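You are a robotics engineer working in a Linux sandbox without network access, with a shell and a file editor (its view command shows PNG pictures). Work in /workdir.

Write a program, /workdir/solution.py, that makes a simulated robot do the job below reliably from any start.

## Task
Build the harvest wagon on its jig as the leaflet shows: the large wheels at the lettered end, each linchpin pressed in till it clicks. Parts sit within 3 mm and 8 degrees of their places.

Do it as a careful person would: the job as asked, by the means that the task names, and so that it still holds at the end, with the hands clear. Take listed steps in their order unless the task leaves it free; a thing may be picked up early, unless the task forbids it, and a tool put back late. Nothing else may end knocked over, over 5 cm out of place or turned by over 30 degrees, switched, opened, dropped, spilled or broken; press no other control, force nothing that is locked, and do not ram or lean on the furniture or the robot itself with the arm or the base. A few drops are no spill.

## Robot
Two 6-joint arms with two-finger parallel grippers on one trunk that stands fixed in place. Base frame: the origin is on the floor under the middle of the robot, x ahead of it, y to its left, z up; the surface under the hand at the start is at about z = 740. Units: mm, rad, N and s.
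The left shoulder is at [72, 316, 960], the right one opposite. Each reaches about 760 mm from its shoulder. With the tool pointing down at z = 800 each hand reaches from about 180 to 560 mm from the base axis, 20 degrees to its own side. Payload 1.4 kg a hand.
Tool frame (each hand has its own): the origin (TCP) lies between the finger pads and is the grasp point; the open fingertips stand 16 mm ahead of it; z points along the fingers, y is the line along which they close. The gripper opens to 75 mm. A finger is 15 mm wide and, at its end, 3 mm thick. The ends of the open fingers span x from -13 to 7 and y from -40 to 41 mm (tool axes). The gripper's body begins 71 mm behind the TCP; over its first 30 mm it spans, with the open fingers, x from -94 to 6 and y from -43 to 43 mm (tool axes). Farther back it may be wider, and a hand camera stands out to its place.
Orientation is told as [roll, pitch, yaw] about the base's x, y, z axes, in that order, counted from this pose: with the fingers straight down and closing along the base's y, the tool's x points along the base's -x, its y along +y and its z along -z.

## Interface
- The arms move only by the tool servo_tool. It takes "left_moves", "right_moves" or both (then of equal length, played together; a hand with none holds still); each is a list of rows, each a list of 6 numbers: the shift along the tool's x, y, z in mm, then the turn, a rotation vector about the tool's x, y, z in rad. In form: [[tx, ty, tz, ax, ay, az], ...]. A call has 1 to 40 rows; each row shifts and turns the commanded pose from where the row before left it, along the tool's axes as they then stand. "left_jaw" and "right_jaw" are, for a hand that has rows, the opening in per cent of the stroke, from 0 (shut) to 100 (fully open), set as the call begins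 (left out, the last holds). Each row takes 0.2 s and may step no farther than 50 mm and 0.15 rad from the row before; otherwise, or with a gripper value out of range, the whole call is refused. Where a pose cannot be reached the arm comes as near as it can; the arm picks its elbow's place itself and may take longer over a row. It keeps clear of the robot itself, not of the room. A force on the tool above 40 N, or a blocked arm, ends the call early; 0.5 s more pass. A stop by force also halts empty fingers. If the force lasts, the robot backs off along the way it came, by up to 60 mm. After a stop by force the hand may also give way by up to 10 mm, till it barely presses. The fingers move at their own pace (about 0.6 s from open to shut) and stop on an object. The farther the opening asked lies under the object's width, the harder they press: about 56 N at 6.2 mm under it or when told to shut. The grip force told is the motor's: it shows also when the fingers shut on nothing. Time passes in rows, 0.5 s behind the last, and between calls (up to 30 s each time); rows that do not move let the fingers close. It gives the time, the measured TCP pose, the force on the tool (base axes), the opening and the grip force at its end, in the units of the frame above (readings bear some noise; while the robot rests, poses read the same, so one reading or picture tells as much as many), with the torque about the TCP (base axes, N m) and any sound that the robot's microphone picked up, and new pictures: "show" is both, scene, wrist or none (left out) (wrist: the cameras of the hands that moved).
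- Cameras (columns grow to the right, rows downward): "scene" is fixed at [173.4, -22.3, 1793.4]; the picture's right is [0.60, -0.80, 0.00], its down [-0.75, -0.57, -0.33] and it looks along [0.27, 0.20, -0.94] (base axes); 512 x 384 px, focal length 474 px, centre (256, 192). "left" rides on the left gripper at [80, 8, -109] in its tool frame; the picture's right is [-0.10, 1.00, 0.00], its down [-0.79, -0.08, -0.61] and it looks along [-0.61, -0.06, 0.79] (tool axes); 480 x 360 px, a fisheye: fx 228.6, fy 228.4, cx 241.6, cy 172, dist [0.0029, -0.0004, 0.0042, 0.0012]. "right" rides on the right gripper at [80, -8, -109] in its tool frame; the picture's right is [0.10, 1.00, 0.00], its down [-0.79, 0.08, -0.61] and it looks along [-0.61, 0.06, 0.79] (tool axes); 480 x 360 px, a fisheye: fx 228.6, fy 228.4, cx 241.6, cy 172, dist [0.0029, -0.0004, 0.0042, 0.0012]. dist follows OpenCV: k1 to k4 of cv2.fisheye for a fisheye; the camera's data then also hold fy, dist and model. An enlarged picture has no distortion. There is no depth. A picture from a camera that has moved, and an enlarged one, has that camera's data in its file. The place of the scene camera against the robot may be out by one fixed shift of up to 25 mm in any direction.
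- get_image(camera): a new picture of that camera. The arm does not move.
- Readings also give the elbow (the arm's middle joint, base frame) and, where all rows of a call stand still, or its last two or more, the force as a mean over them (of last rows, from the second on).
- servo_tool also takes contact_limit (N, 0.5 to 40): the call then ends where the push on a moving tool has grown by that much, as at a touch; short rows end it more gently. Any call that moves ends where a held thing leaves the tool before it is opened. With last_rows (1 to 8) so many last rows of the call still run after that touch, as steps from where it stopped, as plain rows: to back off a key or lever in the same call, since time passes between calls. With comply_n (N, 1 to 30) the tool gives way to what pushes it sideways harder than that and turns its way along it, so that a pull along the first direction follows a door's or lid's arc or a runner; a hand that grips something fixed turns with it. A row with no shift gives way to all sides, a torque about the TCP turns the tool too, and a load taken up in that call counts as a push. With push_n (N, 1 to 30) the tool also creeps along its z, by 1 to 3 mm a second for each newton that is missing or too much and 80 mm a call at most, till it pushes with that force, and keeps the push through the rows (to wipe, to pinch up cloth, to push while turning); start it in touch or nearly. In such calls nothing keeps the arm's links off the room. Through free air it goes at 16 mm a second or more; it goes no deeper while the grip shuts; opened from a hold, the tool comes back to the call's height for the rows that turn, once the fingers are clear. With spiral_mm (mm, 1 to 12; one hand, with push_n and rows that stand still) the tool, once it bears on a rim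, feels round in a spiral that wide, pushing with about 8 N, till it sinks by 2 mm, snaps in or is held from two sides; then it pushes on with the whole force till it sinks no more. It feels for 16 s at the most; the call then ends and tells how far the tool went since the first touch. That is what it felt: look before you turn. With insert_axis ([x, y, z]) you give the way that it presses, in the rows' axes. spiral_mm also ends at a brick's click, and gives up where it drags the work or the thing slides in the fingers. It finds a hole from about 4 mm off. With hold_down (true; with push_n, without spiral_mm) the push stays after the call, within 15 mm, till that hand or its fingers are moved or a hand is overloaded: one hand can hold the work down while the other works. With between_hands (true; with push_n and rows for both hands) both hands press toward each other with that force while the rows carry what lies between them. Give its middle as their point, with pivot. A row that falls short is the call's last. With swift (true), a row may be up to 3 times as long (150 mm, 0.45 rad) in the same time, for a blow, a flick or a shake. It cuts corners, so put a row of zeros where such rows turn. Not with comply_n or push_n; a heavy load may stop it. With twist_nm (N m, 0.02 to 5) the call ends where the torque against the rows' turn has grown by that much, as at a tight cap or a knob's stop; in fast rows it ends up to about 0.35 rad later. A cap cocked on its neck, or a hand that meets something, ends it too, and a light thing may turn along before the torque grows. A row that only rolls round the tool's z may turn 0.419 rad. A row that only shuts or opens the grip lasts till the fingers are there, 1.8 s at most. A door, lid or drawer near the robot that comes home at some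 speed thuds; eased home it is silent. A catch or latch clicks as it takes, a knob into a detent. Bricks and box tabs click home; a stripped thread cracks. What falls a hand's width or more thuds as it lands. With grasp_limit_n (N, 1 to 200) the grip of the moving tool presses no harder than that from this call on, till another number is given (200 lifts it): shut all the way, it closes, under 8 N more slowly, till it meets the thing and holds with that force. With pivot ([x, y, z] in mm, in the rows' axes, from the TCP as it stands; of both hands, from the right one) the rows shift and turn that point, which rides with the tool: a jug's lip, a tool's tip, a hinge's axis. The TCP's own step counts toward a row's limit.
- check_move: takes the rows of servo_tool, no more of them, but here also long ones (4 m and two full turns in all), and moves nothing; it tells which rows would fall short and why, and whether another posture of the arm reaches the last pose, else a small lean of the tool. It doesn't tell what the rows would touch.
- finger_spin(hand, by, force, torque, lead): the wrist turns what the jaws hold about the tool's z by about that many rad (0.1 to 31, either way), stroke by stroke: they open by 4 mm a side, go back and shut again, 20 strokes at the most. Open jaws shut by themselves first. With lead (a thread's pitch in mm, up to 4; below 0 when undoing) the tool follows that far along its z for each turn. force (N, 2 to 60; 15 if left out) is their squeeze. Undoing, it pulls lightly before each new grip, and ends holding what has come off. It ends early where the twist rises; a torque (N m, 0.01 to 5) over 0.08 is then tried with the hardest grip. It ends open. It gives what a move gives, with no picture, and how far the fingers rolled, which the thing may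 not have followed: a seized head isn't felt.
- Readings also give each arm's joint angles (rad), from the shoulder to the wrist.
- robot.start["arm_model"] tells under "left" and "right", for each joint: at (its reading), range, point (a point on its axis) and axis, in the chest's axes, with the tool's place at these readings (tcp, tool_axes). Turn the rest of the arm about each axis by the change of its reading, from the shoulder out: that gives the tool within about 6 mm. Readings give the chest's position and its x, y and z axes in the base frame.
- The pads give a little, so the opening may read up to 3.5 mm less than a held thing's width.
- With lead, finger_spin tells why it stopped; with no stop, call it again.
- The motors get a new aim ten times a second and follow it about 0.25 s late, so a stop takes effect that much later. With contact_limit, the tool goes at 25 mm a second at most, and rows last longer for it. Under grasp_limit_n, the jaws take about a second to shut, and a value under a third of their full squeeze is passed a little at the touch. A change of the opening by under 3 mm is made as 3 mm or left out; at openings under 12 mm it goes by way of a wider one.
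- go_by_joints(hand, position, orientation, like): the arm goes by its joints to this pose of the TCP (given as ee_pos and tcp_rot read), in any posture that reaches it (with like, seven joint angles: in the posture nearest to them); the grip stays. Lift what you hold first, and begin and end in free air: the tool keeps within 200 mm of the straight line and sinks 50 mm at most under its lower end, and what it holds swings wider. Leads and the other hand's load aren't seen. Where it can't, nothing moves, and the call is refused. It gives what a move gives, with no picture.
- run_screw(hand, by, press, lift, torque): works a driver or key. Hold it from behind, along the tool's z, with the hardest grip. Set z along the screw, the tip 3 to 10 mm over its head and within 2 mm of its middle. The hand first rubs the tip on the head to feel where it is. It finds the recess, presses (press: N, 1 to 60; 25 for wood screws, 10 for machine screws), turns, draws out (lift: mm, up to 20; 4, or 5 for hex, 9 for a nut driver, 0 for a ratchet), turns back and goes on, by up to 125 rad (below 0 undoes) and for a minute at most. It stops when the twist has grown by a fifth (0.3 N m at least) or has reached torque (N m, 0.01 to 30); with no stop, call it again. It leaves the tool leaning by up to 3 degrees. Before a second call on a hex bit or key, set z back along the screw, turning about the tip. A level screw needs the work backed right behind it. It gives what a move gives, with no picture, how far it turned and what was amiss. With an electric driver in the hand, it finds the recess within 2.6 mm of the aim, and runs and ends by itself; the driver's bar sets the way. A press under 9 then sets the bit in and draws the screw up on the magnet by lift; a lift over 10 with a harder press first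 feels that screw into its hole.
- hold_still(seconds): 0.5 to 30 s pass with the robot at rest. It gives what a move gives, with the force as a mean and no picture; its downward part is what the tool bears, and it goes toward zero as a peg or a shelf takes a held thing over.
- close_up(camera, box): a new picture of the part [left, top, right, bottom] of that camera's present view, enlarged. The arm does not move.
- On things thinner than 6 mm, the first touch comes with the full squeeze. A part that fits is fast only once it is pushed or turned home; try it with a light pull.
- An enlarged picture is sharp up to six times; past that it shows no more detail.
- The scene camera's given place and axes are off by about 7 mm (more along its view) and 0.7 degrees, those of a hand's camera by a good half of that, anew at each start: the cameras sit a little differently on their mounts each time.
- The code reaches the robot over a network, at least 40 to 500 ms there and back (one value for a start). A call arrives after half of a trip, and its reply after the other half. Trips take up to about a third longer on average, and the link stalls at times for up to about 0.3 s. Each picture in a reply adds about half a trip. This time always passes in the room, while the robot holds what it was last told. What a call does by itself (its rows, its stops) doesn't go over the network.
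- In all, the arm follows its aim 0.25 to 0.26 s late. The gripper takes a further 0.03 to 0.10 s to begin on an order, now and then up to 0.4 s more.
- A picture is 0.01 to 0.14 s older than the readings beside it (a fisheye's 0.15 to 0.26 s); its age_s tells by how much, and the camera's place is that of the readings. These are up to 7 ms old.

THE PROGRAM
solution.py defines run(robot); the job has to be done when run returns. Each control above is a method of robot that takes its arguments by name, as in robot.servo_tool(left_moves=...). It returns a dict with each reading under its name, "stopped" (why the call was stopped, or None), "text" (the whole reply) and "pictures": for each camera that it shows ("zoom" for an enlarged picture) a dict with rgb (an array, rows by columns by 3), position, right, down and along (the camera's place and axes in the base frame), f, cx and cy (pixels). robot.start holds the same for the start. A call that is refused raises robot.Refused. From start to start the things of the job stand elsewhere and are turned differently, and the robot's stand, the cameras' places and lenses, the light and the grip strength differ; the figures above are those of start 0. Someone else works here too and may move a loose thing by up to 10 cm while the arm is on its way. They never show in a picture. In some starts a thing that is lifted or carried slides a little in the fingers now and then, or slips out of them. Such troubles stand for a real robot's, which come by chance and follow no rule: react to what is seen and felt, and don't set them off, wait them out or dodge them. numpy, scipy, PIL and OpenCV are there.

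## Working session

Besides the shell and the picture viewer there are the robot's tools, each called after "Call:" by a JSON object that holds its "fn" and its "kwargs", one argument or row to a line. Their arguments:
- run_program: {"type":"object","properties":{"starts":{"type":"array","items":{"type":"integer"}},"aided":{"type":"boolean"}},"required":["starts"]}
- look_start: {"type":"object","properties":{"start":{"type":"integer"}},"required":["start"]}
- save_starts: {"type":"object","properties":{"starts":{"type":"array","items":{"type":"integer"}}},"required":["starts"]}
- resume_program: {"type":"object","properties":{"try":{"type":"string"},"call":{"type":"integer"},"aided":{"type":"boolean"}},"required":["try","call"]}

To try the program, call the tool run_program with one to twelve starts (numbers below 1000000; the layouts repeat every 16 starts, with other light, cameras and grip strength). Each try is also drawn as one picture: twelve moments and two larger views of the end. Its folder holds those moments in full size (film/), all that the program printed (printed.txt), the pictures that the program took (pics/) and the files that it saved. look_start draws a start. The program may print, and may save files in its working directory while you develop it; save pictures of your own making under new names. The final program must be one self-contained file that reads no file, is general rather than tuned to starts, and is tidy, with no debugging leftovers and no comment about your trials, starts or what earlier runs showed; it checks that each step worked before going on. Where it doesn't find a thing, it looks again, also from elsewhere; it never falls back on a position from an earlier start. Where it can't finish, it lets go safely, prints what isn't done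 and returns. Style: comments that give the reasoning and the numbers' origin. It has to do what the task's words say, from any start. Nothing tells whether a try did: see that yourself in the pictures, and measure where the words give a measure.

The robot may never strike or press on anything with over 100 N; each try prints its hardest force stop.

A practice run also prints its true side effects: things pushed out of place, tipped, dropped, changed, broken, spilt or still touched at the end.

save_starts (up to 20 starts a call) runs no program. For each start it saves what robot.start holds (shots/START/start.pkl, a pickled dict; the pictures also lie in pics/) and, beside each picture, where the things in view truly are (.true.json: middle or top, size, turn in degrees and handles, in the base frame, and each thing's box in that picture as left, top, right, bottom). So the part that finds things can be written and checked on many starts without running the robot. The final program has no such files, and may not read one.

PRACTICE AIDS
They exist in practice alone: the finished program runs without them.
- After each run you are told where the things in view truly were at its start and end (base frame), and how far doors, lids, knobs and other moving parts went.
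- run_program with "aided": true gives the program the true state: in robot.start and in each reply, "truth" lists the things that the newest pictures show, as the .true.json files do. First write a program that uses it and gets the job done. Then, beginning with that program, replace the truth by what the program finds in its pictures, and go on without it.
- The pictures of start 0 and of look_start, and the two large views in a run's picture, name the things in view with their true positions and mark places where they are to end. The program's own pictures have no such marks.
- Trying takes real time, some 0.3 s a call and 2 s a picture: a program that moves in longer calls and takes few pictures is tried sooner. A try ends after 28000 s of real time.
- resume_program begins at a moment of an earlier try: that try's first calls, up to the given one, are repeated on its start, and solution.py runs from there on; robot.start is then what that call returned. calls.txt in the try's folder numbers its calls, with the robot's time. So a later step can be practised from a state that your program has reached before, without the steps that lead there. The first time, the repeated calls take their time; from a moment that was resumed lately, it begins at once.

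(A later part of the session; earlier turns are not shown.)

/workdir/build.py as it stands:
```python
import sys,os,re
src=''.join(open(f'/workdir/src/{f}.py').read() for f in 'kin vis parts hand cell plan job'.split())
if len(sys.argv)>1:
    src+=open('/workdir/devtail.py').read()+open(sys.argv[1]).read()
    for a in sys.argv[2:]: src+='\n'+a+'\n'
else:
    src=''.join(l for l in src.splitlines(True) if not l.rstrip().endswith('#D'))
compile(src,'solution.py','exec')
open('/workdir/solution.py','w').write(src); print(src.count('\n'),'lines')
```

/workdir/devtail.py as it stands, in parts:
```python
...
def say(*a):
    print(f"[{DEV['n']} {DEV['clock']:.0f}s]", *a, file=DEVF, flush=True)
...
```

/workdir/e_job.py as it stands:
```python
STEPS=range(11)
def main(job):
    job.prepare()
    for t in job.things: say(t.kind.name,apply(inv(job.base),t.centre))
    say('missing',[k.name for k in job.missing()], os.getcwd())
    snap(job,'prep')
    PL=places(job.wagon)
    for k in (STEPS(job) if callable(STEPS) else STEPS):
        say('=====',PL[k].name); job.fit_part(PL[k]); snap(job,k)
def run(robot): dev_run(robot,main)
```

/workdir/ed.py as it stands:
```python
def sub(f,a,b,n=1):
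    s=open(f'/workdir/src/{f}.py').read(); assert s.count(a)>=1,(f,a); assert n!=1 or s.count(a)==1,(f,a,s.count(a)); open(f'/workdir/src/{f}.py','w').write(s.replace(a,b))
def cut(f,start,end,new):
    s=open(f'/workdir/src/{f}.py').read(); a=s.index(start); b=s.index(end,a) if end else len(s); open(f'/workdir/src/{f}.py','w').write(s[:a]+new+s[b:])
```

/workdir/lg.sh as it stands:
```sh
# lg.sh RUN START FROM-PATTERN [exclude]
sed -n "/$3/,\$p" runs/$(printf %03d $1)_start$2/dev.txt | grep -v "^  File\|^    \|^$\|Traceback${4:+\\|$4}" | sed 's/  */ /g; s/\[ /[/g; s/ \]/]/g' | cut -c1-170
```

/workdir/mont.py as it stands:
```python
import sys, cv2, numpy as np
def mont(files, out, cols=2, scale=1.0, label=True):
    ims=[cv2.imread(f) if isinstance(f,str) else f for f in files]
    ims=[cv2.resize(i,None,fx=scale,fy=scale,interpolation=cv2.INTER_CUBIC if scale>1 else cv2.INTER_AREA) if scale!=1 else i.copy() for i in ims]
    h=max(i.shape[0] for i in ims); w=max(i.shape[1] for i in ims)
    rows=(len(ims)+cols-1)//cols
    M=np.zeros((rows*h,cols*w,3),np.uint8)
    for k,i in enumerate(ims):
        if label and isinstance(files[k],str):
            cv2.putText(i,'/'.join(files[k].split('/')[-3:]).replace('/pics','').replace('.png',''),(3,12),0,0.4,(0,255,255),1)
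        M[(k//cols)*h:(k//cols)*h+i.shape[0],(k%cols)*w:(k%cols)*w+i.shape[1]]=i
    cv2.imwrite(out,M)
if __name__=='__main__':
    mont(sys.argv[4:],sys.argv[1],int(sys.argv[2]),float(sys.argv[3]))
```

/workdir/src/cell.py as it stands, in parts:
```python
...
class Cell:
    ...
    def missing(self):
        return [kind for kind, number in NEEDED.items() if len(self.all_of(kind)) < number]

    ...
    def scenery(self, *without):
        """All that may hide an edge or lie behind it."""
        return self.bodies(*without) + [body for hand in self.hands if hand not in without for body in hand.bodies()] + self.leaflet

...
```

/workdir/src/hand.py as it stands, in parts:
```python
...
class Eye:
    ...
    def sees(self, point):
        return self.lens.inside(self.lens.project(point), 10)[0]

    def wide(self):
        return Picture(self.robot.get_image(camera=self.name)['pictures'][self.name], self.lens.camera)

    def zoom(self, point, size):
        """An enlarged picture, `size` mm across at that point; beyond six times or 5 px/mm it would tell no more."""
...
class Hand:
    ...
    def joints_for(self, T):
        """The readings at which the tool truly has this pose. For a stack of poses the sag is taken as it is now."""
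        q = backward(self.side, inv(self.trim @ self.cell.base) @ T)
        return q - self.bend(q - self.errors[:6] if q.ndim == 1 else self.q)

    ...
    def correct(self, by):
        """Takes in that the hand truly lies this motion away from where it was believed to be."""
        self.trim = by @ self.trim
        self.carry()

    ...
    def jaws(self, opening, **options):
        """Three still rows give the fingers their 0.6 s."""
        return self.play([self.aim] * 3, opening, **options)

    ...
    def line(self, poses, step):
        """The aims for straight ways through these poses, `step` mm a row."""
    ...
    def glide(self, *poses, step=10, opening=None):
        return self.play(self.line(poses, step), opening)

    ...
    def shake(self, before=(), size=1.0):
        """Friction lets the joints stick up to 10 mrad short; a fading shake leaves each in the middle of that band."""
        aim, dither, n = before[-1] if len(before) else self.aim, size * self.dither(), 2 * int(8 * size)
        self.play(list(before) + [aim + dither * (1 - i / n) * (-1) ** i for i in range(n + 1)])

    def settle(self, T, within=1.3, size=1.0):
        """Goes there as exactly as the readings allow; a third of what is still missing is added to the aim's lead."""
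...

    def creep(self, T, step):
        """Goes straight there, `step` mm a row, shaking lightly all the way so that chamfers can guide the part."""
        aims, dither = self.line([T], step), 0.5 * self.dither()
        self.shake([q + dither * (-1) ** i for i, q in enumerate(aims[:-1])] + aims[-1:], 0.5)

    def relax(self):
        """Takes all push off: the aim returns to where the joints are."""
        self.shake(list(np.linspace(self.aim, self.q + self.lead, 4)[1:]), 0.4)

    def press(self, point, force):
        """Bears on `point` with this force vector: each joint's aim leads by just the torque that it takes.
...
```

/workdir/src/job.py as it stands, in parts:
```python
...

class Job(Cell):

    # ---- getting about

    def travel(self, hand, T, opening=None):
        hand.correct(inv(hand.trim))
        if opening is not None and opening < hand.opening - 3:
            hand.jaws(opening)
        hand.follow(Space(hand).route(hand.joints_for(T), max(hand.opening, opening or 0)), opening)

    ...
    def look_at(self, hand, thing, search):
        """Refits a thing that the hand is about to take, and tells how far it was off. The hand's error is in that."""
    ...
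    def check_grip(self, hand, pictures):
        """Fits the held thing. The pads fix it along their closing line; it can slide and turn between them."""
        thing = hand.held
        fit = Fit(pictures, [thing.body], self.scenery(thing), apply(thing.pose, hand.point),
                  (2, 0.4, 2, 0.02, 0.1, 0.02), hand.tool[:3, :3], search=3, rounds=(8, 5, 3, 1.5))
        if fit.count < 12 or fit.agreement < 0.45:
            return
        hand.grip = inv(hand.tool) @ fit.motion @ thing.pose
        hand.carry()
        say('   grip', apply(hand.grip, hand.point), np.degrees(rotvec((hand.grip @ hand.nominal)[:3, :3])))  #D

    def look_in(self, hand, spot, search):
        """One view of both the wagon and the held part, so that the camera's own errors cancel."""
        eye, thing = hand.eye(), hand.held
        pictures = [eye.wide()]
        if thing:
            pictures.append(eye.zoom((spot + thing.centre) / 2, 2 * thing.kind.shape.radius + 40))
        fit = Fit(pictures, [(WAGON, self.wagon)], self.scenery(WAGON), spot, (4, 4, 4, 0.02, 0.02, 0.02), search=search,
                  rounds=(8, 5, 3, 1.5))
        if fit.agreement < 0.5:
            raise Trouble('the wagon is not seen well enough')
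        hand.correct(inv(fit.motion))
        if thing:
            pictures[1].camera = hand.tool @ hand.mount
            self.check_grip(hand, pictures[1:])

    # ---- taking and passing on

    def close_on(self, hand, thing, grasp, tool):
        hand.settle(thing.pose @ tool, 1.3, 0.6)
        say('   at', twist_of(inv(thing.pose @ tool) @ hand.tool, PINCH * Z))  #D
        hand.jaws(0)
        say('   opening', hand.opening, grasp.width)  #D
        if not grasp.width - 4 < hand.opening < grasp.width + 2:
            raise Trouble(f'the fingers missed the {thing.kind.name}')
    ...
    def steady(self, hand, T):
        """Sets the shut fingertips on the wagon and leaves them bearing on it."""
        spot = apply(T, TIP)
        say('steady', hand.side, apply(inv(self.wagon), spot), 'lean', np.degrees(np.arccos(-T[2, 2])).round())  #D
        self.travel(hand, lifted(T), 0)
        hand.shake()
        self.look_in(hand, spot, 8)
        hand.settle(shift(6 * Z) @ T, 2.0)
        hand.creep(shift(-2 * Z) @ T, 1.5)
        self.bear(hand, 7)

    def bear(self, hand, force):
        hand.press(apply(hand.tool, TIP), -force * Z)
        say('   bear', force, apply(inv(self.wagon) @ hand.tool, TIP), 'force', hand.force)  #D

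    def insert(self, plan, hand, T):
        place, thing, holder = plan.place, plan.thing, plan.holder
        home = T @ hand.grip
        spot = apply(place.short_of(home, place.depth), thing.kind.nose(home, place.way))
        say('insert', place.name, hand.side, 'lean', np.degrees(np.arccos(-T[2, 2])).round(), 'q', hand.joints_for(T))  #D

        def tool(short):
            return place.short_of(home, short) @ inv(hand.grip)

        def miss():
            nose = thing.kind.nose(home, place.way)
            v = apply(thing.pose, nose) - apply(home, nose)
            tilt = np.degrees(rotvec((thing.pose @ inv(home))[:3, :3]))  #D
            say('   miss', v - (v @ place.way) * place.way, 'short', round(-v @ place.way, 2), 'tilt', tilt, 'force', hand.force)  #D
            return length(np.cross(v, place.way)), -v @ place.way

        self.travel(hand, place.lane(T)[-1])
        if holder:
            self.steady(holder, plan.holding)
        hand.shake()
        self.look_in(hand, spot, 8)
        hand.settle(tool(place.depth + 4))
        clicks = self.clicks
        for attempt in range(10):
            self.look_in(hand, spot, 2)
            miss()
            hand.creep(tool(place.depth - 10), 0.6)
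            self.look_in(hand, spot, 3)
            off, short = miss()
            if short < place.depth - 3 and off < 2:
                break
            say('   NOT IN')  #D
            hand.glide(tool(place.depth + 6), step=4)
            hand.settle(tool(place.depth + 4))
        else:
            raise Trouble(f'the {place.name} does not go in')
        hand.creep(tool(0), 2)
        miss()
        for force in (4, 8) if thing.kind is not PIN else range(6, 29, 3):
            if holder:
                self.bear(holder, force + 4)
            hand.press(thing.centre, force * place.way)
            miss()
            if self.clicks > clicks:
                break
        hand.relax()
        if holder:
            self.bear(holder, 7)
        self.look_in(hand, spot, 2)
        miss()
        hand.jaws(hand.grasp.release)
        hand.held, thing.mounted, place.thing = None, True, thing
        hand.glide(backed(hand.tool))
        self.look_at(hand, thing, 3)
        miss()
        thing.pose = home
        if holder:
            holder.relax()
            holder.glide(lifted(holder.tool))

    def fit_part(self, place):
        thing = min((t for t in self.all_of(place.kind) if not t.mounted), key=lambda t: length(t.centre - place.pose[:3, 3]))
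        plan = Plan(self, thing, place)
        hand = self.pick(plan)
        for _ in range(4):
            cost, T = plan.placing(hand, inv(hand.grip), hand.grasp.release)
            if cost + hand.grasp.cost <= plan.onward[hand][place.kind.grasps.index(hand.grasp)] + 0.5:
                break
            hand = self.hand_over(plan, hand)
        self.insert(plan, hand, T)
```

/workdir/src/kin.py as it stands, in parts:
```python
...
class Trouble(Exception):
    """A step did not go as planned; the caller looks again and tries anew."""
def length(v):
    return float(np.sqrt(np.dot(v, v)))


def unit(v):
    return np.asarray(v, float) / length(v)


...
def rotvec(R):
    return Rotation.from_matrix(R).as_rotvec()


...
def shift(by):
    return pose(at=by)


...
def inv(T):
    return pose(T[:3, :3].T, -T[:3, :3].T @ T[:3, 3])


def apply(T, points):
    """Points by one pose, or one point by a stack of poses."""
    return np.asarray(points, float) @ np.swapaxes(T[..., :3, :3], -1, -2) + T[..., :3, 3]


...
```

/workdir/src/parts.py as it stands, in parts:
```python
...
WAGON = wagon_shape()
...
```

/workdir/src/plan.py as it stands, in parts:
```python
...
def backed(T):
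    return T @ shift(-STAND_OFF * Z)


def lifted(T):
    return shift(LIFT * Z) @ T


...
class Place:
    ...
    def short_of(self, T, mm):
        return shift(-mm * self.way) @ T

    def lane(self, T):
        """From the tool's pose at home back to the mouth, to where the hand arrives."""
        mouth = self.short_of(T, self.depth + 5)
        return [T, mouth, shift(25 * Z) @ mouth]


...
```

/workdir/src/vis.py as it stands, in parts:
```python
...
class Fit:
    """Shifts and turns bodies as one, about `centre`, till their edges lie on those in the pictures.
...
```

```bash
cd /workdir; ./lg.sh 22 0 'steady' 'settle' | head -30; cat ov.py
```

```text
[108 192s] steady right [-15.5 -24. 68.] lean 34.0
[111 200s] fit WAGON look_in pics [111] agree 0.95 n 239/265 move [1.39 -1.05 -1.02] [-0.12 0.19 0.23] sd [0.33 0.23 0.48]
[114 210s] bear 7 [-14.81 -24.75 68.34] force [-7.6 -5.8 5.9]
[117 214s] fit WAGON look_in pics [116, 117] agree 0.80 n 207/382 move [-0.61 -0.82 1.27] [0.09 -0.34 0.45] sd [0.41 0.94 0.28]
[117 214s] fit PIN check_grip pics [117] agree 0.72 n 15/21 move [0.03 0. 0.07] [0.53 0.26 -0.01] sd [0.9 1.66 0.26]
[117 214s] grip [1.51 0.14 14.05] [-0.07 0.13 0.1]
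[121 224s] fit WAGON look_in pics [120, 121] agree 0.93 n 188/208 move [0.04 -0.01 -0.21] [-0.06 -0.07 0.17] sd [0.65 1.13 0.15]
[121 224s] fit PIN check_grip pics [121] agree 0.86 n 17/22 move [-0.13 0.1 0.04] [-0.38 -0.21 0.] sd [0.88 1.69 0.13]
[121 224s] grip [1.55 0.08 13.9] [-0.07 -0.3 0.09]
[121 224s] miss [0.5 0.58 0.] short 17.3 tilt [-0.28 -0.15 -0.09] force [-1.6 -0.7 0.4]
[124 232s] fit WAGON look_in pics [123, 124] agree 0.83 n 102/120 move [-0.38 -0.56 -0.12] [0.06 0.17 -0.03] sd [0.51 1.24 0.18]
[124 232s] fit PIN check_grip pics [124] agree 0.91 n 12/14 move [0.3 -0.51 -0.15] [1.06 0.6 0.02] sd [0.91 1.51 0.32]
[124 232s] grip [1.39 0.08 14.49] [-0.07 0.92 0.1]
[124 232s] miss [5.1 1.4 0.] short 5.38 tilt [1.32 -0.64 -0.08] force [-0.5 -1. 0.3]
[124 232s] NOT IN
[128 239s] fit WAGON look_in pics [127, 128] agree 0.89 n 194/222 move [0.04 -0.9 0.44] [0.04 -0.16 0.04] sd [0.52 0.99 0.13]
[128 239s] fit PIN check_grip pics [128] agree 0.85 n 14/18 move [-0.03 0.04 0.11] [-0.82 -0.47 0.] sd [0.91 1.7 0.16]
[128 239s] grip [1.31 0.08 14.39] [-0.07 -0.03 0.1]
[128 239s] miss [1.09 0.16 0.] short 16.96 tilt [-0.81 -0.5 -0.04] force [0. 1.2 -2.1]
[131 247s] fit WAGON look_in pics [130, 131] agree 0.80 n 105/126 move [-0.41 0.68 -0.62] [-0.09 0.15 0.15] sd [0.56 1.21 0.19]
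[131 247s] fit PIN check_grip pics [131] agree 0.89 n 10/12 move [0.27 -0.41 -0.09] [1.21 0.69 0.02] sd [0.89 1.52 0.33]
[131 247s] miss [5.28 0.53 0.] short 5.61 tilt [0.26 -1.12 -0.17] force [1.1 -0.5 1.]
[131 247s] NOT IN
[135 253s] fit WAGON look_in pics [134, 135] agree 0.94 n 185/202 move [0.06 0.63 0.32] [0.04 -0.13 0.2] sd [0.63 1.17 0.15]
[135 253s] fit PIN check_grip pics [135] agree 0.70 n 10/16 move [0.04 -0.01 0.04] [-0.04 -0.04 0.] sd [1.03 1.74 0.17]
[135 253s] miss [0.45 0.03 0.] short 16.15 tilt [-0.03 0.2 0.05] force [0.6 0.7 0.8]
[138 261s] fit WAGON look_in pics [137, 138] agree 0.85 n 118/135 move [-0.17 -1.4 -0.78] [0.2 0.07 -0.46] sd [0.58 1.19 0.15]
[138 261s] fit PIN check_grip pics [138] agree 0.61 n 8/16 move [0.12 -0.16 -0.] [0.94 0.54 -0.01] sd [1.01 1.65 0.34]
[138 261s] miss [0.2 0.61 0.] short 11.43 tilt [-1.58 -0.12 0.79] force [-2.1 3.2 5.9]
[138 261s] NOT IN
"""ov.py RUN START cols scale calls... : pictures with the fits' marks"""
import sys,glob,pickle,cv2,numpy as np
from mont import mont
d=glob.glob(f'runs/{int(sys.argv[1]):03d}_start{sys.argv[2]}')[0]; D=pickle.load(open(d+'/log.pkl','rb'))
files=sorted((f for f in glob.glob(d+'/pics/*.png') if '/000_' not in f),key=lambda f:int(f.split('/')[-1].split('_')[0]))
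FILES={}
for i,l in enumerate(D['log']):
    if isinstance(l[2],dict):
        for c in l[2]['pictures']: FILES.setdefault(i+1,[]).append(files.pop(0))
FILES[0]=[d+'/pics/000_scene.png']
cols,k=int(sys.argv[3]),float(sys.argv[4]); ims=[]
for a in sys.argv[5:]:
    plain=a.endswith('p'); a=a.rstrip('p')
    for n in range(int(a.split('-')[0]),int(a.split('-')[-1])+1):
        for f in FILES.get(n,[]):
            im=cv2.resize(cv2.imread(f),None,fx=k,fy=k,interpolation=cv2.INTER_CUBIC if k>=1 else cv2.INTER_AREA)
            for call,name,who,ag,P,F,N,S in ([] if plain else D['marks'] or []):
                if call==n and (who!='best_of' or ag>.55):
                    r=np.abs(((F-P)*N).sum(1))
                    for (u,v),g in zip(P,(r<1.2)&(S>.25)): cv2.circle(im,(int(((u+.5)*k-.5)*16),int(((v+.5)*k-.5)*16)),12,(255,120,0) if g else (255,0,255),-1,cv2.LINE_AA,4)
            cv2.putText(im,str(n),(3,14),0,0.5,(0,255,255),1); ims.append(im)
mont(ims,'v/a.png',cols,1); print(len(ims))
```

```bash
cd /workdir; python3 ov.py 22 0 3 1 111p 116p 117 120p 121 124
```

```text
6
```

View /workdir/v/a.png

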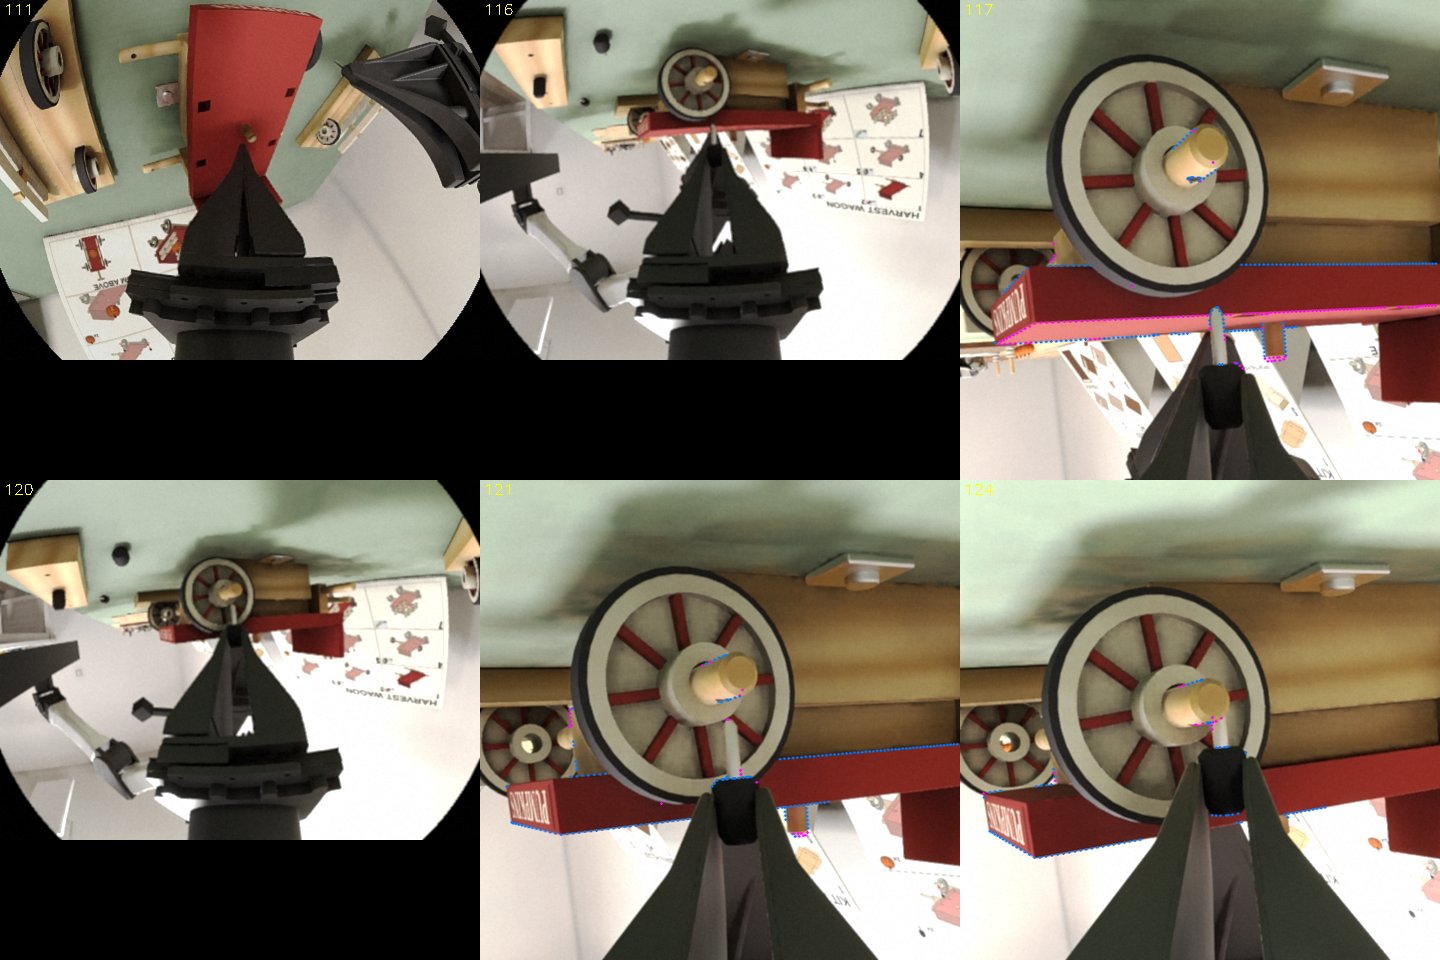

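```bash
cd /workdir; python3 - <<'E'
from ed import *
cut('job','    def look_in(self, hand, spot, search):','    # ---- taking and passing on','''    def look_in(self, hand, spot, search, witness=None):
        """One view of both the wagon and the held part, so that the camera's own errors cancel.

        A single view tells distance to 2 mm only; the camera of a `witness` hand adds what is missing.
        """
        eye, thing = hand.eye(), hand.held
        pictures = [eye.wide()]
        if thing:
            pictures.append(eye.zoom((spot + thing.centre) / 2, 2 * thing.kind.shape.radius + 40))
        fit = Fit(pictures, [(WAGON, self.wagon)], self.scenery(WAGON), spot, (4, 4, 4, 0.02, 0.02, 0.02), search=search,
                  rounds=(8, 5, 3, 1.5))
        if fit.agreement < 0.5:
            raise Trouble('the wagon is not seen well enough')
        hand.correct(inv(fit.motion))
        if thing:
            pictures[1].camera = hand.tool @ hand.mount
            if witness and witness.eye().sees(thing.centre):
                self.look_in(witness, spot, search)
                pictures.append(witness.eye().zoom(thing.centre, 60))
            self.check_grip(hand, pictures[1:])

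''')
cut('job','    def insert(self, plan, hand, T):','    def fit_part(self, place):','''    def insert(self, plan, hand, T):
        place, thing, holder = plan.place, plan.thing, plan.holder
        home = T @ hand.grip
        spot = apply(place.short_of(home, place.depth), thing.kind.nose(home, place.way))
        say('insert', place.name, hand.side, 'lean', np.degrees(np.arccos(-T[2, 2])).round(), 'q', hand.joints_for(T))  #D

        def tool(short):
            return place.short_of(home, short) @ inv(hand.grip)

        self.travel(hand, place.lane(T)[-1])
        if holder:
            self.steady(holder, plan.holding)
        hand.shake()
        self.look_in(hand, spot, 8)
        for trial in TRIALS:
            hand.settle(tool(place.depth + 6))
            self.look_in(hand, spot, 2, holder)
            place.miss(thing, home)  #D
            offset = shift(trial * unit(place.across(spot - (hand.tool @ hand.mount)[:3, 3])))
            hand.creep([offset @ tool(place.depth + 3), offset @ tool(place.depth - 9)], 0.6)
            place.miss(thing, home)  #D
            self.look_in(hand, spot, 3)
            off, short = place.miss(thing, home)
            if short < place.depth - 3 and length(off) < 2.5 + abs(trial) / 2:
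                hand.correct(shift(-off))   # the hole now tells where the part is
                hand.creep([tool(0)], 2)
                if self.press_home(plan, hand, home, spot):
                    break
            say('   NOT IN')  #D
            hand.glide(place.short_of(hand.tool, place.depth + 7 - place.miss(thing, home)[1]), step=4)
        else:
            raise Trouble(f'the {place.name} does not go in')
        hand.jaws(hand.grasp.release)
        hand.held, thing.mounted, place.thing = None, True, thing
        hand.glide(backed(hand.tool))
        self.look_at(hand, thing, 3)
        place.miss(thing, home)  #D
        thing.pose = home
        if holder:
            holder.relax()
            holder.glide(lifted(holder.tool))

    def press_home(self, plan, hand, home, spot):
        """A pin is pressed harder and harder till it clicks; the other parts need only be seen to be home."""
        place, thing, holder, clicks = plan.place, plan.thing, plan.holder, self.clicks
        for force in range(6, 31, 3) if holder else (4, 8):
            if holder:
                self.bear(holder, force + 4)
            hand.press(thing.centre, force * place.way)
            off, short = place.miss(thing, home)
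            if self.clicks > clicks or short < -4 or length(off) > 4:
                break
        hand.relax()
        if holder:
            self.bear(holder, 7)
            return self.clicks > clicks
        self.look_in(hand, spot, 2)
        off, short = place.miss(thing, home)
        return length(off) < 2.5 and short < 2

''')
sub('job','hand.creep(shift(-2 * Z) @ T, 1.5)','hand.creep([shift(-2 * Z) @ T], 1.5)')
sub('job','class Job(Cell):\n','''# What a camera misjudges is distance, so a part that misses its hole is tried again this much farther off (mm).
TRIALS = (0, 0, 1.2, -1.2, 0, 2.4, -2.4, 0.6, -0.6, 1.8, -1.8, 3.2, -3.2)


class Job(Cell):
''')
sub('hand','''    def creep(self, T, step):
        """Goes straight there, `step` mm a row, shaking lightly all the way so that chamfers can guide the part."""
        aims, dither = self.line([T], step)''','''    def creep(self, poses, step):
        """Goes through these poses, `step` mm a row, shaking lightly all the way so that chamfers can guide the part."""
        aims, dither = self.line(poses, step)''')
sub('plan','''    def lane(self, T):''','''    def across(self, v):
        return v - (v @ self.way) * self.way

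    def miss(self, thing, home):
        """How far the thing's leading end is off the way in (a vector), and how far short of home it is."""
        nose = thing.kind.nose(home, self.way)
        v = apply(thing.pose, nose) - apply(home, nose)
        say('   miss', self.across(v), 'short', round(-v @ self.way, 2), 'tilt', np.degrees(rotvec((thing.pose @ inv(home))[:3, :3])))  #D
        return self.across(v), -v @ self.way

    def lane(self, T):''')
sub('job',"hand.tool[:3, :3], search=3,","hand.tool[:3, :3], search=4,")
E
python3 build.py e_job.py 'STEPS=[0,2]'
```

```text
1701 lines
```

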